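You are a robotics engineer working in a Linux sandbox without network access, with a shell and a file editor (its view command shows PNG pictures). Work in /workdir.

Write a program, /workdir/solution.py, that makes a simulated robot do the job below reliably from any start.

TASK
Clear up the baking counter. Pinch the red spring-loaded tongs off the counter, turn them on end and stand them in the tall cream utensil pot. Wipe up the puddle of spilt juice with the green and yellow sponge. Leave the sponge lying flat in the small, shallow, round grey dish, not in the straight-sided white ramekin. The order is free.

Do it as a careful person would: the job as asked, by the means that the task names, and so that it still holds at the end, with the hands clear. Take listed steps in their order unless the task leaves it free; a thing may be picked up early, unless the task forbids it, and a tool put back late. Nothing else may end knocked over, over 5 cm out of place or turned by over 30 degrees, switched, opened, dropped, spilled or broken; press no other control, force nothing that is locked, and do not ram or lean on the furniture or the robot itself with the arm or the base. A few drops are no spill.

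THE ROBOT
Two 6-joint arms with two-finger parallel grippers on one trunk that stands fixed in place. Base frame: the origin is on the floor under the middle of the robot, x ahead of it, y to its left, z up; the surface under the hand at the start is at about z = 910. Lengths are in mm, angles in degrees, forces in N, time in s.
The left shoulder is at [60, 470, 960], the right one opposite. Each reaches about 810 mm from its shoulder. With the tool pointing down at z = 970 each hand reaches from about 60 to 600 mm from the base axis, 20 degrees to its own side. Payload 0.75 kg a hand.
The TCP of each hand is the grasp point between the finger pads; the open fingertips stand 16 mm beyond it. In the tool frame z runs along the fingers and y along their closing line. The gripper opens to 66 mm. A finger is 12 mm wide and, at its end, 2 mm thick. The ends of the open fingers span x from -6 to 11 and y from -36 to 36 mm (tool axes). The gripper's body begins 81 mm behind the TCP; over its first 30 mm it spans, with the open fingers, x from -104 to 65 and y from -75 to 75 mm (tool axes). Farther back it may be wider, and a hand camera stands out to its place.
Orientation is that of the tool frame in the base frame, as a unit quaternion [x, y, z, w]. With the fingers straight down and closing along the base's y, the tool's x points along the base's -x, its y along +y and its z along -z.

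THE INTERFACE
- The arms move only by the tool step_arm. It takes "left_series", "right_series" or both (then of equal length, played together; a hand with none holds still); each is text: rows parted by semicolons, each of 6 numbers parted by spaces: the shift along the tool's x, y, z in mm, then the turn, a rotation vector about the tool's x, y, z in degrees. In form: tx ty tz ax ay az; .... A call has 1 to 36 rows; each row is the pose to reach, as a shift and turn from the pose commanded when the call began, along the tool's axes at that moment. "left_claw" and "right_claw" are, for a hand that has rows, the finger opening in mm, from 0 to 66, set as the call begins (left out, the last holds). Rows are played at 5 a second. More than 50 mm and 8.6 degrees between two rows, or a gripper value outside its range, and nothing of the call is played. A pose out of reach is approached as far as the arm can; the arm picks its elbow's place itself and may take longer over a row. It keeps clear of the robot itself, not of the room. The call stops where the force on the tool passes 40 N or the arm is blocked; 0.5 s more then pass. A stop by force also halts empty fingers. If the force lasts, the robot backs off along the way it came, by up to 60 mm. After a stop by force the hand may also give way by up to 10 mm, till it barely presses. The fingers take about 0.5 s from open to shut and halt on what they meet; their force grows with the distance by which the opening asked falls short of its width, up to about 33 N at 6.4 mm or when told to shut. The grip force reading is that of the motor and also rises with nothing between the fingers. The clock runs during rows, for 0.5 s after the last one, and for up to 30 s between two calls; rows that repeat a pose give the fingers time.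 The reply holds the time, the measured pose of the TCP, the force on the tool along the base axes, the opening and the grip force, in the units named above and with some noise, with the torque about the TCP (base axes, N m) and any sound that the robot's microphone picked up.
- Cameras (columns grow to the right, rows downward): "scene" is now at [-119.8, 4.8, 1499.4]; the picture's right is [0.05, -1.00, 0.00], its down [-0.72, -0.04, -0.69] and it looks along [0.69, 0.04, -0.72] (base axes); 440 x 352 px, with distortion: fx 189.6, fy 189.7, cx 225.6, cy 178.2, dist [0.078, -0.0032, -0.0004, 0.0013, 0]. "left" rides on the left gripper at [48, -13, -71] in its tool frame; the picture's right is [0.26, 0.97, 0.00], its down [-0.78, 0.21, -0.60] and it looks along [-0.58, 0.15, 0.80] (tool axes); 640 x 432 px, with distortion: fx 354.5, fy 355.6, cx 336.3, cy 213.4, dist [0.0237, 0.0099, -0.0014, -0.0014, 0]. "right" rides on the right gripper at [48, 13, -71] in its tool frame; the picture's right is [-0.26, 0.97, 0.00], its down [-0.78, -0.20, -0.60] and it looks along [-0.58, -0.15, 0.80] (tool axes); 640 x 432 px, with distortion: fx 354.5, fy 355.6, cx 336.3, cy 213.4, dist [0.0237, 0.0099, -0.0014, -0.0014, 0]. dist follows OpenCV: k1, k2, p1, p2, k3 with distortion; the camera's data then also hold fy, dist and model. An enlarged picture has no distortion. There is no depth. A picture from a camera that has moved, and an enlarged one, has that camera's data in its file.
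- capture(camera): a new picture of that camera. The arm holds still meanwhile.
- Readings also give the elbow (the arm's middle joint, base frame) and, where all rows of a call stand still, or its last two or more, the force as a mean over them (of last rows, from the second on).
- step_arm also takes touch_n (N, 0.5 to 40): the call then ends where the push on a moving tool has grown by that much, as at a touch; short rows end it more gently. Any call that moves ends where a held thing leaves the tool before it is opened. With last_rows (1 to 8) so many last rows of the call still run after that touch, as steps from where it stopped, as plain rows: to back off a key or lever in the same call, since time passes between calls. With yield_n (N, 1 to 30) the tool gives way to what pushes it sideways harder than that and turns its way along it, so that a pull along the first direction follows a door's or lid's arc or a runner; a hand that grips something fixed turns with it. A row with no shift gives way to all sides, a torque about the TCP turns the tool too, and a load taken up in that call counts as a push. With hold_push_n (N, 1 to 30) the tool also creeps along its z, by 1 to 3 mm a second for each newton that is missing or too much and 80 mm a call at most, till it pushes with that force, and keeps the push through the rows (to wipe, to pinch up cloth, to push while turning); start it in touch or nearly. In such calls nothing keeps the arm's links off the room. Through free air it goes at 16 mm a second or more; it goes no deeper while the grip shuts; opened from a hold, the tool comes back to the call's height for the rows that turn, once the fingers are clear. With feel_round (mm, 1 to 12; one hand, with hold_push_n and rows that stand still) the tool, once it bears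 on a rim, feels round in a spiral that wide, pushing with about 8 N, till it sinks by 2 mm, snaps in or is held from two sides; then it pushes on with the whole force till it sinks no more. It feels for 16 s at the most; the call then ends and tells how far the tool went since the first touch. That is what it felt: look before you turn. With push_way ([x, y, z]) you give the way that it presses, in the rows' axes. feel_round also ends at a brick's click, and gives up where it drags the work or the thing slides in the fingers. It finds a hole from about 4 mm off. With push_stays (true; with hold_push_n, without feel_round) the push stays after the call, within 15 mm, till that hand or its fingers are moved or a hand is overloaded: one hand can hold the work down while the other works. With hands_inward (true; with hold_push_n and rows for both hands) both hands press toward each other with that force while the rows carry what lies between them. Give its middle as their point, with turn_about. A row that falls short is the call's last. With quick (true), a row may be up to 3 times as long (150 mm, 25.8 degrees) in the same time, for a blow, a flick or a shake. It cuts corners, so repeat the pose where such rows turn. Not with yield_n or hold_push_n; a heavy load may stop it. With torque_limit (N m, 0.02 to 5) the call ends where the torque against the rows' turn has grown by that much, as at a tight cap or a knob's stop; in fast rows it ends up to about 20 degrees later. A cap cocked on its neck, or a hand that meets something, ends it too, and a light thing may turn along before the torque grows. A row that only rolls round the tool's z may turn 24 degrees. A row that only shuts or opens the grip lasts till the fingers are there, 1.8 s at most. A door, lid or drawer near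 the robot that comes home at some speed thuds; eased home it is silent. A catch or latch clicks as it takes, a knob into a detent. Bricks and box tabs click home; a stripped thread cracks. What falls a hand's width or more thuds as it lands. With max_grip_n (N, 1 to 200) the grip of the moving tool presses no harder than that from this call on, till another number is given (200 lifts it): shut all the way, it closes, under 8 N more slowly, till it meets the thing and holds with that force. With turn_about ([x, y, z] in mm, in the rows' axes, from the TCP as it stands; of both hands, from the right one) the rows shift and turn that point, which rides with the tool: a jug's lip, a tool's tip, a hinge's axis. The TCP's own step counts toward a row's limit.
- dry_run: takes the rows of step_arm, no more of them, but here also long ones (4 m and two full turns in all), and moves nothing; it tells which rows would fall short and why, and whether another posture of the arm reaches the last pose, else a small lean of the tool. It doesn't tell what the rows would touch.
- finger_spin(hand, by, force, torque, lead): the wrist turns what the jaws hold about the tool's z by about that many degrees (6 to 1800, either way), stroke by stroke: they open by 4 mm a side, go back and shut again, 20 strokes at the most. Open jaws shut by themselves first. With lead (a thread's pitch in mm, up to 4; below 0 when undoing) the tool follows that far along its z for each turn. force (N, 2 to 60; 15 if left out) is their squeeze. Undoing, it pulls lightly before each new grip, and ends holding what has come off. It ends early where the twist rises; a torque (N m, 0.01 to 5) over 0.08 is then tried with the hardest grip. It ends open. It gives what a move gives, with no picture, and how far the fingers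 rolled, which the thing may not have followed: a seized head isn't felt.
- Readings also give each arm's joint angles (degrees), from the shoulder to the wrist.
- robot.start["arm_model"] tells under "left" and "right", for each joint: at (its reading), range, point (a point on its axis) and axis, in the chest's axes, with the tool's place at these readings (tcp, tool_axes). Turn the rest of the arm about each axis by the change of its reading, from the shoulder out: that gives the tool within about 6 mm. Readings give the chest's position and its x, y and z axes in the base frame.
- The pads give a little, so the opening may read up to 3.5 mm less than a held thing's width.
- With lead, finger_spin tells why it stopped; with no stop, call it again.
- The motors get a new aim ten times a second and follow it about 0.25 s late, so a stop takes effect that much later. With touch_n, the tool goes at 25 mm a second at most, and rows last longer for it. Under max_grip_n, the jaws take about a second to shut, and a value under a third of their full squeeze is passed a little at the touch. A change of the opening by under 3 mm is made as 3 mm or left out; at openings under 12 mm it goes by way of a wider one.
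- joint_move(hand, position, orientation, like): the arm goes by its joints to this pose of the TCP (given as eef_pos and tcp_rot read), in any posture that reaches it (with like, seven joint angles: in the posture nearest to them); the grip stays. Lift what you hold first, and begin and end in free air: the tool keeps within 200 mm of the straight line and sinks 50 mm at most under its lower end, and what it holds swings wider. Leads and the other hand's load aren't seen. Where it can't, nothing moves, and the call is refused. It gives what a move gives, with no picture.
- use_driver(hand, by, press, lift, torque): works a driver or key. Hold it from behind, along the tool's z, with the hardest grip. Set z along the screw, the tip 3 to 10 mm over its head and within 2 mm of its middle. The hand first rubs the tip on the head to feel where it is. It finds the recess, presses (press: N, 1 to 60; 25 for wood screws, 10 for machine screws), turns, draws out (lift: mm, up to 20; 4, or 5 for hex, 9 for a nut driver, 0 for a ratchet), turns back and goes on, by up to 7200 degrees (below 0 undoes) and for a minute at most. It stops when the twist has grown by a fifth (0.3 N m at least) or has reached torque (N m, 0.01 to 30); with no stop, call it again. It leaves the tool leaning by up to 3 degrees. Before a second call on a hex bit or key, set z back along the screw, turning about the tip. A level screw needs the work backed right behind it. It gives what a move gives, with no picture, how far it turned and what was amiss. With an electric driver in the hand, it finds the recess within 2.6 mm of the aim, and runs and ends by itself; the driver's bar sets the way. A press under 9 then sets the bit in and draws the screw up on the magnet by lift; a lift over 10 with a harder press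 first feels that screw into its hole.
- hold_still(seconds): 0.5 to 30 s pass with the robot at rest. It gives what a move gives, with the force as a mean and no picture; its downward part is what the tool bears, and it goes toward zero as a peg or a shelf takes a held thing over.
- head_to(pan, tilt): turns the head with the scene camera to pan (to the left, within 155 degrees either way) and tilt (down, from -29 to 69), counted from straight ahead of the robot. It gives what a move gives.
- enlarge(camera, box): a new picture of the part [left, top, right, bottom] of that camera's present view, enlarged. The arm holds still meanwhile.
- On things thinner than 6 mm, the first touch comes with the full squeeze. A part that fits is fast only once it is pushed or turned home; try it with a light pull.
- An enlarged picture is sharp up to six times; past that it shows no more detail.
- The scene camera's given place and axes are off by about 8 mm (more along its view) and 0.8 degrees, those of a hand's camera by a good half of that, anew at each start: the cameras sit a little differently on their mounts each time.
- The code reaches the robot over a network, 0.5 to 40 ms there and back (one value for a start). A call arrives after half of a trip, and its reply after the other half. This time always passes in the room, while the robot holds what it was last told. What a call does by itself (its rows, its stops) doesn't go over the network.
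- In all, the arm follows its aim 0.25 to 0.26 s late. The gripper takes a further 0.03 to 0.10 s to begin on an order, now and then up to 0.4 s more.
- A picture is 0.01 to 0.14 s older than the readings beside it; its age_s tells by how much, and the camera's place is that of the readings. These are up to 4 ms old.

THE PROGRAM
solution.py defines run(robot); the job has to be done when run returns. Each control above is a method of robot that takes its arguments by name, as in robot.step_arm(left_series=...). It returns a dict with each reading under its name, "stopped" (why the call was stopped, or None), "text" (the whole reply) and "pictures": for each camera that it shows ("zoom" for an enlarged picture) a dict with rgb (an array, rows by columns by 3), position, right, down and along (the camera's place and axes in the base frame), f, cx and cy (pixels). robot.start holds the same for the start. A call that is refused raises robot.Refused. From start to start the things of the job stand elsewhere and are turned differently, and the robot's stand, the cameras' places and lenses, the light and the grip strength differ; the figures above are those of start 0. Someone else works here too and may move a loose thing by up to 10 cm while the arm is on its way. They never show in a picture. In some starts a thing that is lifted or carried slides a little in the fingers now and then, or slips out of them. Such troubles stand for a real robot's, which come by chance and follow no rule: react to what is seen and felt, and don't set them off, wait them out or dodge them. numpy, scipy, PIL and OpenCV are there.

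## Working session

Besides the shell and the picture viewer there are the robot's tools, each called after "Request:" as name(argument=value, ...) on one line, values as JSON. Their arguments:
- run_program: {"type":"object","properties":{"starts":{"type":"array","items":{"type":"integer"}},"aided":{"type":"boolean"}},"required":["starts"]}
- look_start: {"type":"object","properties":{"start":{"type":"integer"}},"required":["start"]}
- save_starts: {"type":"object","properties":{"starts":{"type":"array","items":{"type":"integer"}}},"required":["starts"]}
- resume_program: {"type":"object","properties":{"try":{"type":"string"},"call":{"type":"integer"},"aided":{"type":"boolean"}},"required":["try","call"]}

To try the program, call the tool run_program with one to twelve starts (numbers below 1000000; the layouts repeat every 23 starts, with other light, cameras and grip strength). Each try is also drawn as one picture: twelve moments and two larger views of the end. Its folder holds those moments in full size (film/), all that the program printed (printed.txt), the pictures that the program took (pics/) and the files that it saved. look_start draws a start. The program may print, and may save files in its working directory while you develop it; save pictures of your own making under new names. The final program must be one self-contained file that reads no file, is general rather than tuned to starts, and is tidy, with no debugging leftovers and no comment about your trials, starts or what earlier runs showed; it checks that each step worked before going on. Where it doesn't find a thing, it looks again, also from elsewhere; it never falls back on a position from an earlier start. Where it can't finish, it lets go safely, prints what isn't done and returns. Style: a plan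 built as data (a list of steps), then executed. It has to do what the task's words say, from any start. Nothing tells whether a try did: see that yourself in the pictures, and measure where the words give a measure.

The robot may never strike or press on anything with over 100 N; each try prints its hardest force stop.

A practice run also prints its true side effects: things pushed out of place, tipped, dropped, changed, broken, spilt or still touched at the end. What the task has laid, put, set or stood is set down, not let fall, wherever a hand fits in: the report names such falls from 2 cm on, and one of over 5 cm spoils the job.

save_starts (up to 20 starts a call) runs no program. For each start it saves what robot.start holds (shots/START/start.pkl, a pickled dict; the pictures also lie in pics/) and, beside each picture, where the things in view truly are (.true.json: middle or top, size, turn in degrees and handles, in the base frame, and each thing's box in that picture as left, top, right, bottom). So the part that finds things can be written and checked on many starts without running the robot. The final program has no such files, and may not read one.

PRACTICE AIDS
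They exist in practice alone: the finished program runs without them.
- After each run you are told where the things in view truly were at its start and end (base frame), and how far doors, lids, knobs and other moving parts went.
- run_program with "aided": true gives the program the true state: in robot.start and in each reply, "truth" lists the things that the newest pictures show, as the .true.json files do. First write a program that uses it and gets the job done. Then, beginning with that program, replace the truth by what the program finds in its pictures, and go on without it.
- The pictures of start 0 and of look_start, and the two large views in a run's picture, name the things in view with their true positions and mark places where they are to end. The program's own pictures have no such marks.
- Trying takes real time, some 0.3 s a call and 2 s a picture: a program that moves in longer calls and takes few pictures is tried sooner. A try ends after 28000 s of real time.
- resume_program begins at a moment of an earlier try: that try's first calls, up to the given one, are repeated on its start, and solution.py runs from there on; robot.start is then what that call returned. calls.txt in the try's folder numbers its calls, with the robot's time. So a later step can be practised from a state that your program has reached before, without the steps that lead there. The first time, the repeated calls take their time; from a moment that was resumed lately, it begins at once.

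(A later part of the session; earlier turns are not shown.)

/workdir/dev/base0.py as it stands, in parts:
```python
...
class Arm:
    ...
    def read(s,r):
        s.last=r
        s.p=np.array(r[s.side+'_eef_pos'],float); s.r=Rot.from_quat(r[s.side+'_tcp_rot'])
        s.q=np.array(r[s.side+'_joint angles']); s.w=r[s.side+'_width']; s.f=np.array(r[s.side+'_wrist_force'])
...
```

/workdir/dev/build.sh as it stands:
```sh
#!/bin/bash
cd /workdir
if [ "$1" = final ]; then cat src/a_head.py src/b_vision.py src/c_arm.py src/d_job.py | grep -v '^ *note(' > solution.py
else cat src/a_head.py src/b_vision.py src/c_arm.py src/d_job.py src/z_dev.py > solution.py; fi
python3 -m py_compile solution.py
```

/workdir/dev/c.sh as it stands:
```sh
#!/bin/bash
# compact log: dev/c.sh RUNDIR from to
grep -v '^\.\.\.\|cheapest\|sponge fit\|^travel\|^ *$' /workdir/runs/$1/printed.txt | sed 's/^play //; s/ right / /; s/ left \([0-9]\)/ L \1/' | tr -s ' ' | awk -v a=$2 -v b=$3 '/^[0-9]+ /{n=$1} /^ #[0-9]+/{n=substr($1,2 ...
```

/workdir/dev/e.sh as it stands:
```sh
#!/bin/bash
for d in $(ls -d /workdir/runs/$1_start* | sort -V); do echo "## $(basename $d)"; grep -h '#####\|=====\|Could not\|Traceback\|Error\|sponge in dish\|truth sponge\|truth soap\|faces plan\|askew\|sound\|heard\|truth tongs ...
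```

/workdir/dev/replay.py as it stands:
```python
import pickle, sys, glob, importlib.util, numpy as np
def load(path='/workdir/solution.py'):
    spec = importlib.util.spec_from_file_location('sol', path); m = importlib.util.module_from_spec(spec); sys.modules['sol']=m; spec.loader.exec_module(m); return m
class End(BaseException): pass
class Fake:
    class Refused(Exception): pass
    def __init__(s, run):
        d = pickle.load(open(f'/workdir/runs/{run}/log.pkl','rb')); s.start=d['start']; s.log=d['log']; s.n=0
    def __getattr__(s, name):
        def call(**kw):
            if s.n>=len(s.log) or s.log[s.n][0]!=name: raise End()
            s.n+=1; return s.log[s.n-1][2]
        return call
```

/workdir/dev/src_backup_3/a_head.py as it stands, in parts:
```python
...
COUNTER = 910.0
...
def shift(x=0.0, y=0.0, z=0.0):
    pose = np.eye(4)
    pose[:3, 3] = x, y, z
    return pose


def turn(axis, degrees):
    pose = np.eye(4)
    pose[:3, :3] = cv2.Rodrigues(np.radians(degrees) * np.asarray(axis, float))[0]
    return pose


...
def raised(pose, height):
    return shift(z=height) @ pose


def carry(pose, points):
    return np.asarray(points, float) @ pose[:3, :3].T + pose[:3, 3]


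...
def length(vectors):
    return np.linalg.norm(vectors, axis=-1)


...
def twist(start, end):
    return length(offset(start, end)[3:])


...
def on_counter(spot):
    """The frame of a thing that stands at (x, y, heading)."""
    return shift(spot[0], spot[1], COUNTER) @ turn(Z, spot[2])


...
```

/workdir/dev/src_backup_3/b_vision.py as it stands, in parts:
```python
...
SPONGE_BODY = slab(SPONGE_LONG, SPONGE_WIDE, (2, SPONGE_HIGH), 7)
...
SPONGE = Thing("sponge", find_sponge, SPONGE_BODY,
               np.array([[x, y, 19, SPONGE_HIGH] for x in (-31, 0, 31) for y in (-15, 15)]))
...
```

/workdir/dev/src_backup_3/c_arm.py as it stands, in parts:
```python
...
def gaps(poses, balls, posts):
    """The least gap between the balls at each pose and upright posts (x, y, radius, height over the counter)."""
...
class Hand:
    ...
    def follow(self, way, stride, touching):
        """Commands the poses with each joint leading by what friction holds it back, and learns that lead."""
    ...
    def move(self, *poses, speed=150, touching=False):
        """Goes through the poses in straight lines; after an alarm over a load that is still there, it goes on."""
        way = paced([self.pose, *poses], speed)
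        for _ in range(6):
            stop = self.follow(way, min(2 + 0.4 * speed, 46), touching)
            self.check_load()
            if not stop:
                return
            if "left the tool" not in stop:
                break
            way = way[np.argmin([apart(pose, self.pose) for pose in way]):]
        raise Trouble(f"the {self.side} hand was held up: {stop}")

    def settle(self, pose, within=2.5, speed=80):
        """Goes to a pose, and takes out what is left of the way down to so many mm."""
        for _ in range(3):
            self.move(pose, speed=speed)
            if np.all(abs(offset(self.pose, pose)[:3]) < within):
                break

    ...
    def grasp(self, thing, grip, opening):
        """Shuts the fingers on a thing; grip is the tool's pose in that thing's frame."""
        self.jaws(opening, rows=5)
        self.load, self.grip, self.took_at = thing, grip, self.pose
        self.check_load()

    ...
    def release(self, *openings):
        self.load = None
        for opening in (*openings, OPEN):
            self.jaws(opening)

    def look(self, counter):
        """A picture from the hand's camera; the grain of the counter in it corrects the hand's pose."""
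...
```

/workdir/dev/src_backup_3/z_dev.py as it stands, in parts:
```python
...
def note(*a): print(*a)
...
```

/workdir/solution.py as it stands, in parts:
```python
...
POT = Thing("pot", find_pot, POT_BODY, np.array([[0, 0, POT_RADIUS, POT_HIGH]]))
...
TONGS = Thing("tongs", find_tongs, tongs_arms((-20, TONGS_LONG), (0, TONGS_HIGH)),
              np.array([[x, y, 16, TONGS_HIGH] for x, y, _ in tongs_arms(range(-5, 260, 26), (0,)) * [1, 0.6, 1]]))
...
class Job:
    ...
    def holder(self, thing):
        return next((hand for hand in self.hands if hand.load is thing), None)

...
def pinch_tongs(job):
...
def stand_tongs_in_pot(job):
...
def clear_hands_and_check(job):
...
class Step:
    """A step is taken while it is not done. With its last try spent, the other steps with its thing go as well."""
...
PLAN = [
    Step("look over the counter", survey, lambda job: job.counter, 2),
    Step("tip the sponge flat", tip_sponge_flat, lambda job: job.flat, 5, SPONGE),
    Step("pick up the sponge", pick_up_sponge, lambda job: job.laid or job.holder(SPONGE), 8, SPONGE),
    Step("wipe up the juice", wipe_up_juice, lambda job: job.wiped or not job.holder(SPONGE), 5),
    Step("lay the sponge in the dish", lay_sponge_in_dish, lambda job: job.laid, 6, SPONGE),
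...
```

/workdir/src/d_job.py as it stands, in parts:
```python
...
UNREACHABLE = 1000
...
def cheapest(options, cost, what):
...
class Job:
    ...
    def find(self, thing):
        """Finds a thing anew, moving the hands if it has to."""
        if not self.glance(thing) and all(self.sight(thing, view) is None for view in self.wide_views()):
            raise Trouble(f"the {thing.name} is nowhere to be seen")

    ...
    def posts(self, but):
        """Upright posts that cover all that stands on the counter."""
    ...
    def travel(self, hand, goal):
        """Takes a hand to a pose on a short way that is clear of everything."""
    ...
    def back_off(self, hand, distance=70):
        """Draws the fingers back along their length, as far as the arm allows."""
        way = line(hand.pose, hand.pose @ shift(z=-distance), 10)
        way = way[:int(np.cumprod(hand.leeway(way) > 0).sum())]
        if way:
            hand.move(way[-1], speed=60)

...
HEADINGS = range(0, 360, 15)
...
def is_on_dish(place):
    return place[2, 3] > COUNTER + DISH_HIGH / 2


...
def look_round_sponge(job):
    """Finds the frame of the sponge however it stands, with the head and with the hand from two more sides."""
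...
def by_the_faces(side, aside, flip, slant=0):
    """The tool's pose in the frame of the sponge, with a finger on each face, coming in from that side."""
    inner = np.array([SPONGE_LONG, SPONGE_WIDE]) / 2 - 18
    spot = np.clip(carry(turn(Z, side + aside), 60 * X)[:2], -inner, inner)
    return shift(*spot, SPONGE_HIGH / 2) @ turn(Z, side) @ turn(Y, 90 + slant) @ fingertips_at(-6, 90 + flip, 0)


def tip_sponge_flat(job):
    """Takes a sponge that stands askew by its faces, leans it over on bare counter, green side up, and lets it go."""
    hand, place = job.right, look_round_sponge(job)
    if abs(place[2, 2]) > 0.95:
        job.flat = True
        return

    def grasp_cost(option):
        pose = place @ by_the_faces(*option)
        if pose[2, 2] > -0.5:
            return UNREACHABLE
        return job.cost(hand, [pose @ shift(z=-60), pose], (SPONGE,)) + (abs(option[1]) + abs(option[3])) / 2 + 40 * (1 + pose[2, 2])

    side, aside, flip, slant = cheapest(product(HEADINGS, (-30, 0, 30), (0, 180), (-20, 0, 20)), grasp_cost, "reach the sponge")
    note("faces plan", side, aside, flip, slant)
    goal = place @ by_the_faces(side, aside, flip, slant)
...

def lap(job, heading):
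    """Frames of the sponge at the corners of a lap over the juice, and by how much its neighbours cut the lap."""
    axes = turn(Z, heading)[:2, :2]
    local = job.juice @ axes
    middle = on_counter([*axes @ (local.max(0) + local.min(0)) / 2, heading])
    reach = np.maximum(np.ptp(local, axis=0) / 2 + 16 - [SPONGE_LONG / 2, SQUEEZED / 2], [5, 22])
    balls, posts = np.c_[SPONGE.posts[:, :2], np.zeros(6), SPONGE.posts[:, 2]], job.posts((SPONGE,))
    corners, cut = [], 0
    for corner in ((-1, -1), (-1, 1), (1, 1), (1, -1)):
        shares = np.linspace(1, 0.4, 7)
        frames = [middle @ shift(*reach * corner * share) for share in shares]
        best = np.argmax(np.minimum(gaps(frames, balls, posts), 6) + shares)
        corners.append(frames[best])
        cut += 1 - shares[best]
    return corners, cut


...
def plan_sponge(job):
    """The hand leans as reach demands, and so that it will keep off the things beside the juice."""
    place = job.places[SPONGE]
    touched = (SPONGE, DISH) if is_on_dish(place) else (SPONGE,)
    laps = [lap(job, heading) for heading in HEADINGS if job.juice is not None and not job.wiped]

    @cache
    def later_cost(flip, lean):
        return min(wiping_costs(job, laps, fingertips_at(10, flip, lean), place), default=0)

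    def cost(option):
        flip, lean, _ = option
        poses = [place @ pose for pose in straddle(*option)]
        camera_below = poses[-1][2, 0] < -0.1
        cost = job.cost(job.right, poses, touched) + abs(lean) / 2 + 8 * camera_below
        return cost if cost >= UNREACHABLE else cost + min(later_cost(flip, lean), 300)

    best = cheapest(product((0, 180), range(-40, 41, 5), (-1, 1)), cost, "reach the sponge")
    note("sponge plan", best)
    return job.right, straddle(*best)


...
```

View /workdir/view/a.png

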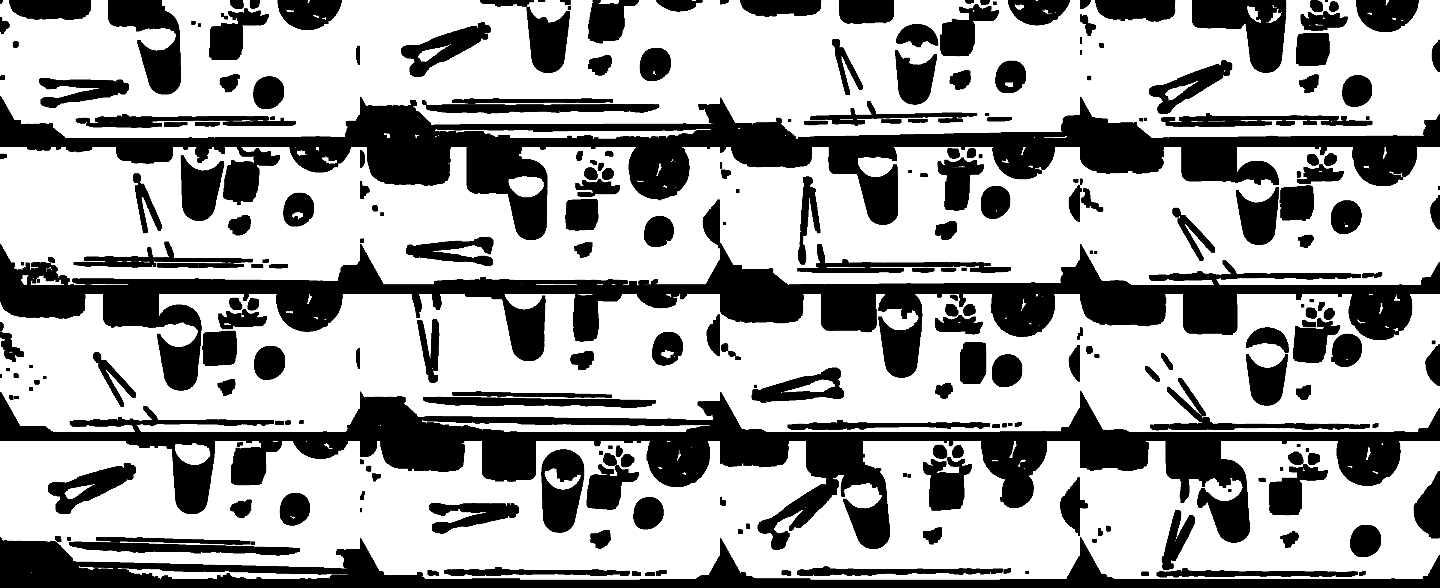

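```bash
cd /workdir && python3 - <<'EOF'
s = open('src/d_job.py').read()
a = s.index('def tip_sponge_flat(job):'); b = s.index('def lap(job, heading):')
s = s[:a] + '''def plan_faces(job, place):
    """The best way to take the sponge by its faces."""
    def cost(option):
        _, aside, _, slant = option
        pose = place @ by_the_faces(*option)
        if pose[2, 2] > -0.5:
            return UNREACHABLE
        awkward = (abs(aside) + abs(slant)) / 2 + 40 * (1 + pose[2, 2])
        return job.cost(job.right, [pose @ shift(z=-60), pose], (SPONGE,)) + awkward

    return cheapest(product(HEADINGS, (-30, 0, 30), (0, 180), (-20, 0, 20)), cost, "reach the sponge")


def plan_leaning(job, start, side, grip):
    """The pose that leans the sponge over on bare counter, no nearer to the counter's edge than the puddle was."""
    def merit(spot):
        room = gaps(on_counter([*spot, 0]), np.array([[0, 0, 0, 50]]), job.posts((SPONGE,)))[0]
        return min(room, 70) - length(spot - start[:2, 3]) / 20

    def pose(heading):
        place = on_counter([*spot, heading]) @ turn(Y, -50) @ turn(Z, -side)
        return raised(place, COUNTER - carry(place, SPONGE_BODY)[:, 2].min()) @ grip

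    def cost(pose):
        return job.cost(job.right, [pose, pose @ shift(z=-70)], (SPONGE,)) + twist(start, pose) / 6

    front = start[0, 3] if job.juice is None else job.juice[:, 0].mean()
    spot = max(product(front + np.arange(0, 101, 20), range(-400, -99, 20)), key=merit)
    return cheapest(map(pose, HEADINGS), cost, "set the sponge down")


def tip_sponge_flat(job):
    """Takes a sponge that stands askew by its faces, leans it over, green side up, and lets it go."""
    hand, place = job.right, look_round_sponge(job)
    job.flat = abs(place[2, 2]) > 0.95
    if job.flat:
        return
    side, aside, flip, slant = plan_faces(job, place)
    note("faces plan", side, aside, flip, slant)
    start, grip = place @ by_the_faces(side, aside, flip, slant), by_the_faces(side, aside, flip)
    end = plan_leaning(job, start, side, grip)
    job.travel(hand, start @ shift(z=-60))
    hand.look(job.counter)
    for back in (45, 0):
        hand.settle(start @ shift(z=-back), within=4, speed=40)
    try:
        hand.grasp(SPONGE, grip, 18)
        hand.move(raised(hand.pose, 45), speed=60)
        job.travel(hand, raised(end, 25))
        hand.move(end, speed=40, touching=True)
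    finally:
        hand.release()
    job.back_off(hand)
    job.find(SPONGE)
    job.flat = True


''' + s[b:]
s = s.replace('''    job.flat = True
    place = job.places[SPONGE]
    for pose in way:
''', '''    place = job.places[SPONGE]
    job.flat, job.laid = True, job.wiped and is_on_dish(place)
    if job.laid:
        job.back_off(hand, 40)
        return
    for pose in way:
''')
open('src/d_job.py','w').write(s)
EOF
bash dev/build.sh; python3 - <<'EOF'
import glob, pickle, numpy as np
# grip force at rest, by claw order and width
rows=[]
for run in sorted(glob.glob('/workdir/runs/036_*')+glob.glob('/workdir/runs/031_*')+glob.glob('/workdir/runs/029_*')+glob.glob('/workdir/runs/028_*')+glob.glob('/workdir/runs/027_*')):
    d = pickle.load(open(run+'/log.pkl','rb')); claw={'left':66,'right':66}
    for n,kw,rep in d['log']:
        for s in claw:
            if n=='step_arm' and f'{s}_series' in kw:
                claw[s]=kw.get(f'{s}_claw', claw[s]); rows.append((claw[s], rep[f'{s}_width'], rep[f'{s}_grip_force']))
rows=np.array(rows)
for c in np.unique(rows[:,0]):
    r=rows[rows[:,0]==c]; print(c, len(r), 'w', r[:,1].min(), r[:,1].max(), np.histogram(r[:,2], [0,.5,1,1.5,2,2.5,3,4,6,10,20,99])[0])
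EOF
grep -h 'find \(sponge\|pot\).*moved [2-9][0-9]\.' runs/03[16]_*/printed.txt runs/02[789]_*/printed.txt | head
```

```text
4.0 647 w 10.7 12.2 [  0   0   0   0   0   0   0   0   0 116 531]
26.0 38 w 24.7 27.4 [ 0  0  1  1  5 12 18  1  0  0  0]
36.0 5 w 35.5 35.5 [5 0 0 0 0 0 0 0 0 0 0]
38.0 1193 w 33.0 40.7 [  33    0    8   13   10    4    3   67 1053    2    0]
52.0 38 w 51.4 52.6 [34  4  0  0  0  0  0  0  0  0  0]
66.0 905 w 65.3 66.1 [903   2   0   0   0   0   0   0   0   0   0]
find sponge [ 536.7 -116.9  910. ] 9.0 moved 22.9
find sponge [ 401.5 -222.7  941. ] 92.6 moved 33.3
find sponge [ 410.4 -190.6  910. ] 106.4 moved 63.7
find sponge [ 393.  -201.3  942. ] 106.0 moved 63.7
find sponge [ 410.6 -190.3  910. ] 106.5 moved 63.7
find sponge [ 392.8 -201.   942. ] 106.0 moved 63.7
find sponge [ 410.6 -190.4  910. ] 106.5 moved 63.7
find sponge [ 392.7 -200.4  942. ] 106.1 moved 63.6
find sponge [ 410.1 -190.5  910. ] 106.3 moved 63.7
find sponge [ 392.7 -200.8  942. ] 106.1 moved 63.7
```

```bash
cd /workdir && python3 - <<'EOF'
import glob, pickle, numpy as np
for run in sorted(glob.glob('/workdir/runs/036_*')+glob.glob('/workdir/runs/031_*')+glob.glob('/workdir/runs/029_*')+glob.glob('/workdir/runs/028_*')+glob.glob('/workdir/runs/027_*')):
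    d = pickle.load(open(run+'/log.pkl','rb')); claw={'left':66,'right':66}; out=[]; allf=[]
    for i,(n,kw,rep) in enumerate(d['log']):
        s='right'
        if n=='step_arm' and f'{s}_series' in kw:
            claw[s]=kw.get(f'{s}_claw', claw[s])
            if claw[s]==38:
                allf.append(rep['right_grip_force'])
                if 0.5<rep['right_grip_force']<5.5: out.append((i+1, rep['right_width'], rep['right_grip_force']))
    if out: print(run[14:], 'median', np.median(allf), len(out), out[:7])
EOF
```

```text
027_start10 median 7.6 1 [(20, 38.7, 1.7)]
027_start12 median 5.7 9 [(20, 39.4, 5.3), (23, 39.4, 5.1), (25, 39.7, 5.2), (26, 39.7, 5.4), (34, 39.4, 5.2), (40, 39.4, 5.4), (48, 39.4, 5.4)]
028_start14 median 6.5 1 [(51, 36.9, 5.4)]
029_start0 median 7.5 1 [(31, 39.3, 5.4)]
031_start28 median 6.25 2 [(33, 39.5, 5.3), (47, 38.8, 5.3)]
031_start30 median 5.8 3 [(21, 39.3, 5.2), (44, 39.5, 5.3), (46, 39.3, 5.1)]
```

```bash
cd /workdir && python3 dev/mk_resume.py 029_start0:61 030_start0:56 030_start0:94 030_start13:45 030_start9:45 030_start9:55 032_start1:96 032_start18:63 >/dev/null; python3 -m py_compile solution.py
```

```text
(no output)
```

Request:
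resume_program(try="030_start13", call=45, aided=true)

```text
start 13: the program ran to its end; ended at 184 s after 86 calls; force stops 0; side effects: cubby sponge was laid on the spill, not wiped over it; picture: runs/043_start13/film.png
truly, at the start (base frame, mm): tongs middle [465.0, 302.0, 925.0], turned 113.0 degrees; utensil pot middle [463.0, -14.0, 975.0], turned -82.0 degrees; sponge middle [550.0, -197.0, 926.0]; soap dish middle [410.0, -344.0, 926.0], turned 129.0 degrees
truly, at the end (base frame, mm): tongs middle [465.0, 302.0, 925.0], turned 113.0 degrees; utensil pot middle [463.0, -14.0, 975.0], turned -82.0 degrees; sponge middle [413.0, -342.0, 958.0]; soap dish middle [409.0, -344.0, 926.0], turned 129.0 degrees; egg steamer switch middle [427.0, -668.0, 937.0], turned to 0.0 degrees (shut 0.0, open 16.0); egg steamer lid middle [526.0, -680.0, 1024.0], turned to -0.0 degrees (shut 0.0, open 95.0); egg steamer middle [531.0, -680.0, 949.0], turned -90.0 degrees
truly, parts that move: egg steamer switch turns from 0 (shut) to 16 (open) degrees: 0 at the start, 0 to 0 on the way, 0 at the end; scone ring drawer slides from 0 (shut) to 359 (open) mm: 0 at the start, 0 to 0 on the way, 0 at the end; egg steamer lid turns from 0 (shut) to 95 (open) degrees: -0 at the start, -0 to -0 on the way, -0 at the end
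```

Request:
resume_program(try="030_start9", call=55, aided=true)

```text
start 9: the program ran to its end; ended at 199 s after 93 calls; force stops 0; side effects: cubby sponge was laid on the spill, not wiped over it; picture: runs/044_start9/film.png
truly, at the start (base frame, mm): tongs middle [312.0, 183.0, 925.0], turned -144.0 degrees; utensil pot middle [376.0, 14.0, 975.0], turned -89.0 degrees; sponge middle [439.0, -106.0, 926.0]; soap dish middle [384.0, -257.0, 926.0], turned -84.0 degrees; egg steamer lid middle [426.0, -630.0, 1024.0], turned to -0.0 degrees (shut 0.0, open 95.0); egg steamer switch middle [327.0, -618.0, 937.0], turned to 0.0 degrees (shut 0.0, open 16.0); egg steamer middle [431.0, -630.0, 949.0], turned -90.0 degrees; orange half middle [575.0, -425.0, 931.0], turned -90.0 degrees; stand mixer beater middle [660.0, 450.0, 1041.0], turned to 0.0 degrees (shut 0.0, open 180.0); mixer bowl middle [660.0, 432.0, 1026.0], turned -90.0 degrees; orange half middle [595.0, -345.0, 931.0], turned -90.0 degrees; flat plate middle [605.0, -390.0, 912.0], turned -90.0 degrees; juice glass middle [630.0, -560.0, 953.0], turned -90.0 degrees; orange half middle [650.0, -400.0, 931.0], turned -90.0 degrees; egg middle [568.0, -212.0, 934.0], turned -176.0 degrees; stand mixer head middle [741.0, 450.0, 1196.0], turned to -0.0 degrees (shut 0.0, open 50.0)
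truly, at the end (base frame, mm): tongs middle [312.0, 183.0, 925.0], turned -144.0 degrees; utensil pot middle [376.0, 14.0, 975.0], turned -89.0 degrees; sponge middle [402.0, -256.0, 958.0]; soap dish middle [396.0, -264.0, 926.0], turned -93.0 degrees; egg steamer switch middle [327.0, -618.0, 937.0], turned to 0.0 degrees (shut 0.0, open 16.0); egg steamer lid middle [426.0, -630.0, 1024.0], turned to -0.0 degrees (shut 0.0, open 95.0); egg steamer middle [431.0, -630.0, 949.0], turned -90.0 degrees; orange half middle [575.0, -425.0, 931.0], turned -90.0 degrees; stand mixer beater middle [660.0, 450.0, 1041.0], turned to 0.0 degrees (shut 0.0, open 180.0); mixer bowl middle [660.0, 432.0, 1026.0], turned -90.0 degrees; orange half middle [595.0, -345.0, 931.0], turned -90.0 degrees; flat plate middle [605.0, -390.0, 912.0], turned -90.0 degrees; egg middle [568.0, -212.0, 934.0], turned -176.0 degrees; scone ring drawer middle [457.0, -290.0, 755.0], slid to 0.0 (shut 0.0, open 359.0); egg middle [567.0, -155.0, 934.0], turned 147.0 degrees; orange half middle [650.0, -400.0, 931.0], turned -90.0 degrees
truly, parts that move: egg steamer lid turns from 0 (shut) to 95 (open) degrees: -0 at the start, -0 to -0 on the way, -0 at the end; egg steamer switch turns from 0 (shut) to 16 (open) degrees: 0 at the start, 0 to 0 on the way, 0 at the end; stand mixer beater turns from 0 (shut) to 180 (open) degrees: 0 at the start, 0 to 0 on the way, 0 at the end; stand mixer head turns from 0 (shut) to 50 (open) degrees: -0 at the start, -0 to -0 on the way, -0 at the end; scone ring drawer slides from 0 (shut) to 359 (open) mm: 0 at the start, 0 to 0 on the way, 0 at the end
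```

Request:
resume_program(try="029_start0", call=61, aided=true)

```text
start 0: the program ran to its end; ended at 273 s after 137 calls; force stops 0; side effects: none; picture: runs/045_start0/film.png
truly, at the start (base frame, mm): tongs middle [341.0, 340.0, 925.0], turned 94.0 degrees; utensil pot middle [405.0, 77.0, 975.0], turned 98.0 degrees; sponge middle [500.0, -120.0, 926.0]; soap dish middle [331.0, -250.0, 926.0], turned -28.0 degrees; egg steamer lid middle [476.0, -630.0, 1024.0], turned to -0.0 degrees (shut 0.0, open 95.0); egg steamer switch middle [377.0, -618.0, 937.0], turned to 0.0 degrees (shut 0.0, open 16.0); egg steamer middle [481.0, -630.0, 949.0], turned -90.0 degrees; orange half middle [625.0, -425.0, 931.0], turned -90.0 degrees; stand mixer beater middle [710.0, 450.0, 1041.0], turned to 0.0 degrees (shut 0.0, open 180.0); mixer bowl middle [710.0, 432.0, 1026.0], turned -90.0 degrees; orange half middle [645.0, -345.0, 931.0], turned -90.0 degrees; flat plate middle [655.0, -390.0, 912.0], turned -90.0 degrees; juice glass middle [680.0, -560.0, 953.0], turned -90.0 degrees
truly, at the end (base frame, mm): tongs middle [341.0, 340.0, 925.0], turned 94.0 degrees; utensil pot middle [405.0, 77.0, 975.0], turned 98.0 degrees; sponge middle [357.0, -220.0, 958.0]; soap dish middle [357.0, -220.0, 926.0], turned -5.0 degrees; egg steamer switch middle [377.0, -618.0, 937.0], turned to 0.0 degrees (shut 0.0, open 16.0); egg steamer lid middle [476.0, -630.0, 1024.0], turned to -0.0 degrees (shut 0.0, open 95.0); egg steamer middle [481.0, -630.0, 949.0], turned -90.0 degrees; orange half middle [625.0, -425.0, 931.0], turned -90.0 degrees; orange half middle [645.0, -345.0, 931.0], turned -90.0 degrees; egg middle [618.0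, -212.0, 934.0], turned -176.0 degrees; flat plate middle [655.0, -390.0, 912.0], turned -90.0 degrees; stand mixer beater middle [710.0, 450.0, 1041.0], turned to 0.0 degrees (shut 0.0, open 180.0); mixer bowl middle [710.0, 432.0, 1026.0], turned -90.0 degrees
truly, parts that move: egg steamer lid turns from 0 (shut) to 95 (open) degrees: -0 at the start, -0 to -0 on the way, -0 at the end; egg steamer switch turns from 0 (shut) to 16 (open) degrees: 0 at the start, 0 to 0 on the way, 0 at the end; stand mixer beater turns from 0 (shut) to 180 (open) degrees: 0 at the start, 0 to 0 on the way, 0 at the end; scone ring drawer slides from 0 (shut) to 359 (open) mm: 0 at the start, 0 to 0 on the way, 0 at the end; tea towel drawer slides from 0 (shut) to 359 (open) mm: 0 at the start, 0 to 0 on the way, 0 at the end; kitchen scale tare button slides from 0 (shut) to 2 (open) mm: -0 at the start, -0 to -0 on the way, -0 at the end; utensil drawer slides from 0 (shut) to 359 (open) mm: 0 at the start, 0 to 0 on the way, 0 at the end; sandwich press plate turns from 0 (shut) to 100 (open) degrees: -0 at the start, -0 to -0 on the way, -0 at the end
```

```bash
cd /workdir && for r in 043 044 045; do bash dev/e.sh $r 100; done
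```

```text
## 043_start13
 #1 tongs [465, 302, 925] 113 0 None [910, 940]| #1 utensil pot [463, -14, 975] -82 0 None [910, 1040]| #1 sponge [413, -351, 966] top 1008| #1 soap dish [409, -344, 926] 129 0 None [910, 941]|look over counter|tip sponge flat| askew [ 420.7 -354.4 968.3] [ 1. -0. 0.] misfit 0.9086522299284528 1.7916766254640533|faces plan 105 0 180 0|Could not tip sponge flat: right hand was held up: stopped in row 4 (right hand): held thing left to|tip sponge flat| #36 sponge [536, -244, 943] top 975| askew [ 549.2 -243.5 943.8] [-1. 0.2 0.1] misfit 0.8423887088567117 0.9230772782432697|faces plan 285 0 0 0| #56 sponge [502, -217, 926] top 942|pick up sponge|lay sponge in dish| #69 sponge [512, -217, 943] top 960| #71 sponge [404, -350, 975] top 992| #80 sponge [413, -342, 958] top 973|sponge in dish [-3.1 3.8]|clear hands and check work|The counter is cleared.|
## 044_start9
 #1 tongs [312, 183, 925] -144 6 None [906, 945]| #1 utensil pot [376, 14, 975] -89 0 None [910, 1040]| #1 sponge [459, -266, 942] top 975| #1 soap dish [394, -257, 926] -84 0 None [910, 942]|look over counter|tip sponge flat| askew [ 477. -263.6 942.6] [ 0.6 -0. 0.8] misfit 0.7555793520627918 0.9775296100217324|faces plan 330 30 0 -20| #33 sponge [319, -399, 926] top 942| #33 soap dish [392, -257, 926] -85 0 None [910, 942]|pick up sponge|lay sponge in dish| #46 sponge [308, -395, 949] top 966| #48 sponge [390, -256, 975] top 992| #57 sponge [369, -265, 958] top 973| #57 soap dish [396, -264, 926] -93 0 None [910, 942]|sponge in dish [ 15.9 -19.6]|push sponge to middle of dish| #72 sponge [394, -274, 958] top 973|sponge in dish [15.7 7.6]|push sponge to middle of dish| #87 sponge [402, -256, 958] top 973|sponge in dish [-5. 8.3]|clear hands and check work|The counter is cleared.|
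## 045_start0
 #1 tongs [341, 340, 925] 94 0 None [910, 940]| #1 utensil pot [405, 77, 975] 98 0 None [910, 1040]| #1 sponge [415, -184, 942] top 975| #1 soap dish [358, -219, 926] -5 0 None [910, 941]|look over counter|tip sponge flat| askew [ 411.8 -195.4 940.7] [0.7 0.2 0.7] misfit 0.5816707776299036 0.9636781567367202|faces plan 120 0 180 20| #33 sponge [397, -381, 942] top 975| #33 soap dish [357, -220, 926] -5 0 None [910, 941]|pick up sponge|Could not pick up sponge: sponge is nowhere to be seen.|tip sponge flat| askew [ 399.1 -399.1 941. ] [-0.1 -1. 0. ] misfit 0.6539999147648434 3.907122336904907|faces plan 270 0 0 0| #70 sponge [405, -414, 942] top 975|Could not tip sponge flat: sponge is nowhere to be seen.|tip sponge flat| askew [ 406.1 -431.9 942.7] [-0. -1. 0.] misfit 0.4181723936934316 0.5154816978233443|faces plan 270 0 0 0| #107 sponge [405, -370, 926] top 942|pick up sponge|lay sponge in dish| #120 sponge [401, -359, 948] top 965| #122 sponge [355, -213, 972] top 990| #131 sponge [357, -220, 958] top 973|sponge in dish [-0.4 -0.4]|clear hands and check work|The counter is cleared.|
```

```bash
cd /workdir && ls runs | tail -3 && bash dev/c.sh 043_start13 22 37 | cut -c1-165; echo; for d in runs/036_* runs/031_* runs/029_* runs/028_*; do echo -n "$(grep -c 'left the tool' $d/printed.txt) "; done
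```

```text
043_start13
044_start9
045_start0

22 7 -> [ 417.9 -356.1 1057.8] lag [ 1. 0.6 -6.8] f [2.8, -0.3, 6.1] w 65.5 0.1  left [-0.4 -0.2 -1.1
mount [ 3. -0.7 -2.3] 0.63
look error [12.3 -8.1 5.8 -3.6 0.6 -1.2] at [ 422.7 -356.1 1060.4]
24 5 -> [ 417.7 -355.9 1044.1] lag [ 0.8 0. -8.7] f [1.5, 0.1, 5.5] w 65.5 0.1  left [ 0.3 -1.6
25 8 -> [ 419.6 -359.7 997.8] lag [-0.2 -0.9 -8.9] f [1.6, 2.1, 6.6] w 65.5 0.0  left [ 0. -1.1
26 5 -> [ 418.7 -359.7 996.4] lag [ 0.7 -0.9 -7.5] f [-0.7, 0.0, 1.0] w 12.7 12.8 stopped in row 2 (right hand): the held thing left the tool; the commanded pose is 
27 6 -> [ 420.4 -359.7 1039.7] lag [-1.1 0.2 8.4] f [3.0, 1.2, -0.7] w 18.7 6.8  left [-1.7 0. 1.7
28 11 -> [ 420.1 -359.9 1049.1] lag [ 89.1 132.7 -62.6] f [3.5, 2.3, 3.1] w 18.7 5.3 stopped in row 1 (right hand): the held thing left the tool; the commanded pose 
29 11 -> [ 448.4 -347.1 1053.7] lag [ 60.8 119.9 -67.2] f [1.9, 1.4, 2.3] w 19.4 5.6 stopped in row 4 (right hand): the held thing left the tool; the commanded pose 
30 8 -> [ 476.3 -325.1 1034.8] lag [ 32.9 97.9 -48.3] f [1.7, 0.5, 0.0] w 19.7 5.7 stopped in row 3 (right hand): the held thing left the tool; the commanded pose is
31 7 -> [ 491.8 -302.1 1020.4] lag [ 17.4 74.9 -33.9] f [-2.3, -1.2, -2.3] w 19.7 6.1 stopped in row 3 (right hand): the held thing left the tool; the commanded pose
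32 5 -> [ 501.4 -280.6 1011.7] lag [ 7.8 53.4 -25.2] f [-2.5, -1.6, -2.9] w 19.0 5.2 stopped in row 2 (right hand): the held thing left the tool; the commanded pose 
33 5 -> [ 509.1 -244.5 998.1] lag [ 0.1 17.3 -11.6] f [-4.2, -4.2, -3.3] w 19.2 5.7 stopped in row 4 (right hand): the held thing left the tool; the commanded pose i
34 3 -> [ 508.7 -244. 997.9] lag [ 0.4 -0.5 0.2] f [-3.2, -2.4, -1.7] w 65.8 0.1 
Could not tip the sponge flat: the hand was held up: stopped in row 4 (right hand): the held thing left the tool; the commanded pose is now the measured one.
35 18 -> [ 278.7 -401.7 1140.9] lag [-2.7 0.7 0.5] f [9.0, 4.6, 6.6] w 65.8 0.0  left [ 1.3 2.3
===== tip the sponge flat
 #36 truth sponge [536.0, -244.0, 943.0] None None 975.0 None
find dish [ 418.3 -347.5 910. ] 0.0 moved 10.0


1 0 1 1 1 0 1 1 1 1 1 2 1 1 1 1 0 0 0 1 0 1 4 0 0 1 1 1 1 2 
```

```bash
cd /workdir && python3 - <<'EOF'
s = open('src/c_arm.py').read()
s = s.replace('''        for _ in range(6):
            stop = self.follow(way''', '''        for _ in range(15):
            stop = self.follow(way''')
open('src/c_arm.py','w').write(s)
EOF
cat > dev/exp_pot.py <<'EOF'

_run0 = _run
def _run(robot):
    mode = int(abs(robot.start["pictures"]["scene"]["position"][0]) * 10) % 3
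    mode = MODES.get(round(robot.start["pictures"]["scene"]["position"][0], 1), mode)
    print("##### mode", mode)
    state = {"n": 0}
    def pinch2(job):
        job.wiped = job.laid = True
        if mode == 2: job.hands = (job.right,)
        pinch_tongs(job)
        job.hands = (job.right, job.left)
        if mode == 0 and not state["n"]:
            state["n"] = 1; job.places[POT] = shift(55, 75) @ job.places[POT]
    def stand2(job):
        if mode == 1 and not state["n"]:
            state["n"] = 1; d = shift(-20, 88)
            job.places[POT] = d @ job.places[POT]; job.places[TONGS] = d @ job.places[TONGS]
            hand = job.holder(TONGS); hand.move(d @ hand.pose)
        stand_tongs_in_pot(job)
    def check2(job):
        job.laid = False; clear_hands_and_check(job); job.laid = True
    PLAN[:] = [PLAN[0], Step("pinch the tongs", pinch2, PLAN[6].done, 6, TONGS), PLAN[7], Step("stand the tongs in the pot", stand2, PLAN[8].done, 4, TONGS), Step("check", check2, PLAN[9].done, 4)]
    _run0(robot)
EOF
bash dev/build.sh && python3 - <<'EOF'
import pickle
modes = {}
for st, mode in ((1,0),(13,1),(9,2),(18,1)):
    d = pickle.load(open(f'/workdir/shots/{st}/start.pkl','rb'))
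    modes[round(float(d['pictures']['scene']['position'][0]),1)] = mode
open('/workdir/solution.py','a').write(f'\nMODES = {modes!r}\n' + open('/workdir/dev/exp_pot.py').read())
print(modes)
EOF
python3 -m py_compile solution.py
```

```text
{-130.8: 0, -112.5: 1, -124.7: 2, -118.4: 1}
```

Request:
run_program(starts=[1,13,9,18], aided=true)

```text
start 1: the program ran to its end; ended at 59 s after 45 calls; force stops 0; side effects: cubby sponge was laid on the spill, not wiped over it; picture: runs/046_start1/film.png
truly, at the start (base frame, mm): tongs middle [293.0, 231.0, 925.0], turned -125.0 degrees; utensil pot middle [421.0, 14.0, 975.0], turned 68.0 degrees; sponge middle [450.0, -120.0, 926.0]; soap dish middle [450.0, -262.0, 926.0], turned -106.0 degrees; egg steamer lid middle [426.0, -630.0, 1024.0], turned to -0.0 degrees (shut 0.0, open 95.0); egg steamer switch middle [327.0, -618.0, 937.0], turned to 0.0 degrees (shut 0.0, open 16.0); egg steamer middle [431.0, -630.0, 949.0], turned -90.0 degrees; orange half middle [575.0, -425.0, 931.0], turned -90.0 degrees; stand mixer beater middle [660.0, 450.0, 1041.0], turned to 0.0 degrees (shut 0.0, open 180.0); mixer bowl middle [660.0, 432.0, 1026.0], turned -90.0 degrees; orange half middle [595.0, -345.0, 931.0], turned -90.0 degrees; flat plate middle [605.0, -390.0, 912.0], turned -90.0 degrees; juice glass middle [630.0, -560.0, 953.0], turned -90.0 degrees; orange half middle [650.0, -400.0, 931.0], turned -90.0 degrees; egg middle [568.0, -212.0, 934.0], turned -176.0 degrees; stand mixer head middle [741.0, 450.0, 1196.0], turned to -0.0 degrees (shut 0.0, open 50.0)
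truly, at the end (base frame, mm): tongs middle [404.0, 15.0, 1049.0], turned -151.0 degrees; utensil pot middle [421.0, 14.0, 975.0], turned 68.0 degrees; sponge middle [450.0, -120.0, 926.0]; soap dish middle [450.0, -262.0, 926.0], turned -106.0 degrees; egg steamer lid middle [426.0, -630.0, 1024.0], turned to -0.0 degrees (shut 0.0, open 95.0); egg steamer switch middle [327.0, -618.0, 937.0], turned to 0.0 degrees (shut 0.0, open 16.0); egg steamer middle [431.0, -630.0, 949.0], turned -90.0 degrees; orange half middle [575.0, -425.0, 931.0], turned -90.0 degrees; stand mixer beater middle [660.0, 450.0, 1041.0], turned to 0.0 degrees (shut 0.0, open 180.0); orange half middle [595.0, -345.0, 931.0], turned -90.0 degrees; mixer bowl middle [660.0, 432.0, 1026.0], turned -90.0 degrees; flat plate middle [605.0, -390.0, 912.0], turned -90.0 degrees; juice glass middle [630.0, -560.0, 953.0], turned -90.0 degrees; orange half middle [650.0, -400.0, 931.0], turned -90.0 degrees; egg middle [568.0, -212.0, 934.0], turned -176.0 degrees; kitchen scale tare button middle [544.0, 115.0, 929.0], slid to -0.0 (shut 0.0, open 2.0)
truly, parts that move: egg steamer lid turns from 0 (shut) to 95 (open) degrees: -0 at the start, -0 to -0 on the way, -0 at the end; egg steamer switch turns from 0 (shut) to 16 (open) degrees: 0 at the start, 0 to 0 on the way, 0 at the end; stand mixer beater turns from 0 (shut) to 180 (open) degrees: 0 at the start, 0 to 0 on the way, 0 at the end; stand mixer head turns from 0 (shut) to 50 (open) degrees: -0 at the start, -0 to -0 on the way, -0 at the end; kitchen scale tare button slides from 0 (shut) to 2 (open) mm: -0 at the start, -0 to -0 on the way, -0 at the end; utensil drawer slides from 0 (shut) to 359 (open) mm: 0 at the start, 0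 to 0 on the way, 0 at the end; flour sifter crank turns from 0 (shut) to 360 (open) degrees: 0 at the start, 0 to 0 on the way, 0 at the end

start 13: the program ran to its end; ended at 75 s after 59 calls; force stops 0; side effects: cubby sponge was laid on the spill, not wiped over it; picture: runs/046_start13/film.png
truly, at the start (base frame, mm): tongs middle [465.0, 302.0, 925.0], turned 113.0 degrees; utensil pot middle [463.0, -14.0, 975.0], turned -82.0 degrees; sponge middle [550.0, -197.0, 926.0]; soap dish middle [410.0, -344.0, 926.0], turned 129.0 degrees
truly, at the end (base frame, mm): tongs middle [444.0, -12.0, 1049.0], turned 113.0 degrees; utensil pot middle [463.0, -14.0, 975.0], turned -82.0 degrees; sponge middle [550.0, -197.0, 926.0]; soap dish middle [410.0, -344.0, 926.0], turned 129.0 degrees; egg steamer switch middle [427.0, -668.0, 937.0], turned to 0.0 degrees (shut 0.0, open 16.0); egg steamer lid middle [526.0, -680.0, 1024.0], turned to -0.0 degrees (shut 0.0, open 95.0); egg steamer middle [531.0, -680.0, 949.0], turned -90.0 degrees
truly, parts that move: egg steamer switch turns from 0 (shut) to 16 (open) degrees: 0 at the start, 0 to 0 on the way, 0 at the end; egg steamer lid turns from 0 (shut) to 95 (open) degrees: -0 at the start, -0 to -0 on the way, -0 at the end; stand mixer beater turns from 0 (shut) to 180 (open) degrees: 0 at the start, 0 to 0 on the way, 0 at the end; utensil drawer slides from 0 (shut) to 359 (open) mm: 0 at the start, 0 to 0 on the way, 0 at the end; stand mixer head turns from 0 (shut) to 50 (open) degrees: -0 at the start, -0 to -0 on the way, -0 at the end; stand mixer speed dial turns from 0 (shut) to 120 (open) degrees: 0 at the start, 0 to 0 on the way, 0 at the end; kitchen scale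 tare button slides from 0 (shut) to 2 (open) mm: -0 at the start, -0 to -0 on the way, -0 at the end

start 9: the program ran to its end; ended at 4 s after 24 calls; force stops 0; side effects: cubby sponge was laid on the spill, not wiped over it; picture: runs/046_start9/film.png
truly, at the start (base frame, mm): tongs middle [312.0, 183.0, 925.0], turned -144.0 degrees; utensil pot middle [376.0, 14.0, 975.0], turned -89.0 degrees; sponge middle [439.0, -106.0, 926.0]; soap dish middle [384.0, -257.0, 926.0], turned -84.0 degrees; egg steamer lid middle [426.0, -630.0, 1024.0], turned to -0.0 degrees (shut 0.0, open 95.0); egg steamer switch middle [327.0, -618.0, 937.0], turned to 0.0 degrees (shut 0.0, open 16.0); egg steamer middle [431.0, -630.0, 949.0], turned -90.0 degrees; orange half middle [575.0, -425.0, 931.0], turned -90.0 degrees; stand mixer beater middle [660.0, 450.0, 1041.0], turned to 0.0 degrees (shut 0.0, open 180.0); mixer bowl middle [660.0, 432.0, 1026.0], turned -90.0 degrees; orange half middle [595.0, -345.0, 931.0], turned -90.0 degrees; flat plate middle [605.0, -390.0, 912.0], turned -90.0 degrees; juice glass middle [630.0, -560.0, 953.0], turned -90.0 degrees; orange half middle [650.0, -400.0, 931.0], turned -90.0 degrees; egg middle [568.0, -212.0, 934.0], turned -176.0 degrees; stand mixer head middle [741.0, 450.0, 1196.0], turned to -0.0 degrees (shut 0.0, open 50.0)
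truly, at the end (base frame, mm): tongs middle [312.0, 183.0, 925.0], turned -144.0 degrees; utensil pot middle [376.0, 14.0, 975.0], turned -89.0 degrees; sponge middle [439.0, -106.0, 926.0]; soap dish middle [384.0, -257.0, 926.0], turned -84.0 degrees; egg steamer lid middle [426.0, -630.0, 1024.0], turned to -0.0 degrees (shut 0.0, open 95.0); egg steamer switch middle [327.0, -618.0, 937.0], turned to 0.0 degrees (shut 0.0, open 16.0); egg steamer middle [431.0, -630.0, 949.0], turned -90.0 degrees; orange half middle [575.0, -425.0, 931.0], turned -90.0 degrees; stand mixer beater middle [660.0, 450.0, 1041.0], turned to 0.0 degrees (shut 0.0, open 180.0); mixer bowl middle [660.0, 432.0, 1026.0], turned -90.0 degrees; orange half middle [595.0, -345.0, 931.0], turned -90.0 degrees; flat plate middle [605.0, -390.0, 912.0], turned -90.0 degrees; juice glass middle [630.0, -560.0, 953.0], turned -90.0 degrees; orange half middle [650.0, -400.0, 931.0], turned -90.0 degrees; egg middle [568.0, -212.0, 934.0], turned -176.0 degrees; stand mixer head middle [741.0, 450.0, 1196.0], turned to -0.0 degrees (shut 0.0, open 50.0)
truly, parts that move: egg steamer lid turns from 0 (shut) to 95 (open) degrees: -0 at the start, -0 to -0 on the way, -0 at the end; egg steamer switch turns from 0 (shut) to 16 (open) degrees: 0 at the start, 0 to 0 on the way, 0 at the end; stand mixer beater turns from 0 (shut) to 180 (open) degrees: 0 at the start, 0 to 0 on the way, 0 at the end; stand mixer head turns from 0 (shut) to 50 (open) degrees: -0 at the start, -0 to -0 on the way, -0 at the end

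start 18: the program ran to its end; ended at 69 s after 55 calls; force stops 0; side effects: cubby sponge was laid on the spill, not wiped over it; picture: runs/046_start18/film.png
truly, at the start (base frame, mm): tongs middle [372.0, 312.0, 925.0], turned 34.0 degrees; utensil pot middle [398.0, 69.0, 975.0], turned -14.0 degrees; sponge middle [476.0, -167.0, 926.0]; soap dish middle [382.0, -276.0, 926.0], turned -176.0 degrees; egg steamer lid middle [476.0, -580.0, 1024.0], turned to -0.0 degrees (shut 0.0, open 95.0); egg steamer switch middle [377.0, -568.0, 937.0], turned to 0.0 degrees (shut 0.0, open 16.0); egg steamer middle [481.0, -580.0, 949.0], turned -90.0 degrees; orange half middle [625.0, -375.0, 931.0], turned -90.0 degrees; stand mixer beater middle [710.0, 500.0, 1041.0], turned to 0.0 degrees (shut 0.0, open 180.0); mixer bowl middle [710.0, 482.0, 1026.0], turned -90.0 degrees; juice glass middle [680.0, -510.0, 953.0], turned -90.0 degrees; orange half middle [645.0, -295.0, 931.0], turned -90.0 degrees; flat plate middle [655.0, -340.0, 912.0], turned -90.0 degrees
truly, at the end (base frame, mm): tongs middle [390.0, 69.0, 1049.0], turned 149.0 degrees; utensil pot middle [399.0, 69.0, 975.0], turned -14.0 degrees; sponge middle [476.0, -167.0, 926.0]; soap dish middle [382.0, -276.0, 926.0], turned -176.0 degrees; egg steamer lid middle [476.0, -580.0, 1024.0], turned to -0.0 degrees (shut 0.0, open 95.0); egg steamer switch middle [377.0, -568.0, 937.0], turned to 0.0 degrees (shut 0.0, open 16.0); egg steamer middle [481.0, -580.0, 949.0], turned -90.0 degrees; orange half middle [625.0, -375.0, 931.0], turned -90.0 degrees; juice glass middle [680.0, -510.0, 953.0], turned -90.0 degrees; kitchen scale tare button middle [594.0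, 165.0, 929.0], slid to -0.0 (shut 0.0, open 2.0); orange half middle [645.0, -295.0, 931.0], turned -90.0 degrees; flat plate middle [655.0, -340.0, 912.0], turned -90.0 degrees
truly, parts that move: egg steamer lid turns from 0 (shut) to 95 (open) degrees: -0 at the start, -0 to -0 on the way, -0 at the end; egg steamer switch turns from 0 (shut) to 16 (open) degrees: 0 at the start, 0 to 0 on the way, 0 at the end; stand mixer beater turns from 0 (shut) to 180 (open) degrees: 0 at the start, 0 to 0 on the way, 0 at the end; kitchen scale tare button slides from 0 (shut) to 2 (open) mm: -0 at the start, -0 to -0 on the way, -0 at the end; utensil drawer slides from 0 (shut) to 359 (open) mm: 0 at the start, 0 to 0 on the way, 0 at the end
```

```bash
cd /workdir && bash dev/e.sh 046 110; grep -h 'tongs plan\|standing' runs/046_*/printed.txt | tr '\n' '|'
```

```text
## 046_start1

##### mode 0|look over counter| #2 tongs [293, 231, 925] -125 8 None [905, 946]| #2 utensil pot [421, 14, 975] 68 0 None [910, 1040]| #2 sponge [450, -120, 926] top 942| #2 soap dish [450, -262, 926] -106 0 None [910, 942]|pinch tongs|turn tongs on end| #19 tongs [473, 75, 1202] 33 88 None [1065, 1339]| #21 tongs [413, 11, 1215] -3 91 None [1079, 1351]|stand tongs in pot| #35 tongs [404, 21, 1050] 4 90 None [913, 1186]| #42 tongs [404, 15, 1049] -151 90 None [914, 1183]|check|The counter is cleared.|
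## 046_start9

##### mode 2|look over counter| #2 tongs [312, 183, 925] -144 6 None [906, 945]| #2 utensil pot [376, 14, 975] -89 0 None [910, 1040]| #2 sponge [439, -106, 926] top 942| #2 soap dish [384, -257, 926] -84 0 None [910, 941]|pinch tongs|Could not pinch tongs: there is no way to reach tongs.|pinch tongs|Could not pinch tongs: there is no way to reach tongs.|pinch tongs|Could not pinch tongs: there is no way to reach tongs.|pinch tongs|Could not pinch tongs: there is no way to reach tongs.|pinch tongs|Could not pinch tongs: there is no way to reach tongs.|pinch tongs|Could not pinch tongs: there is no way to reach tongs.|pinch tongs|check|Not done: stand tongs in pot.|
## 046_start13

##### mode 1|look over counter| #2 tongs [465, 302, 925] 113 0 None [910, 940]| #2 utensil pot [463, -14, 975] -82 0 None [910, 1040]| #2 sponge [550, -197, 926] top 942| #2 soap dish [410, -344, 926] 129 0 None [910, 941]|pinch tongs|turn tongs on end| #19 tongs [462, -24, 1207] -20 93 None [1070, 1344]|stand tongs in pot| #33 tongs [439, 76, 1046] 2 90 None [909, 1182]|Could not stand tongs in pot: tongs do not go into pot.|turn tongs on end| #36 tongs [466, -12, 1211] 5 89 None [1075, 1348]|stand tongs in pot| #49 tongs [459, -14, 1051] -24 94 None [913, 1188]| #56 tongs [444, -12, 1049] 113 90 None [914, 1183]|check|The counter is cleared.|
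## 046_start18

##### mode 1|look over counter| #2 tongs [372, 312, 925] 34 0 None [909, 940]| #2 utensil pot [398, 69, 975] -14 0 None [910, 1040]| #2 sponge [476, -167, 926] top 942| #2 soap dish [382, -276, 926] -176 0 None [910, 941]|pinch tongs|turn tongs on end| #18 tongs [409, 71, 1218] 13 90 None [1082, 1355]|stand tongs in pot| #31 tongs [395, 160, 1046] 3 93 None [909, 1183]|Could not stand tongs in pot: tongs do not go into pot.|turn tongs on end| #34 tongs [409, 69, 1203] -7 91 None [1066, 1339]|stand tongs in pot| #45 tongs [415, 70, 1050] 5 89 None [913, 1186]| #52 tongs [390, 69, 1049] 149 90 None [914, 1183]| #52 utensil pot [399, 69, 975] -14 0 None [910, 1040]|check|The counter is cleared.|
tongs plan left 0 15|standing 0.5 (105, 0)|standing 0.0 (90, 0)|tongs plan left 0 8|standing 0.0 (90, 0)|standing 0.0 (90, 0)|tongs plan left 0 15|standing 0.5 (105, 0)|standing 0.5 (90, 0)|
```

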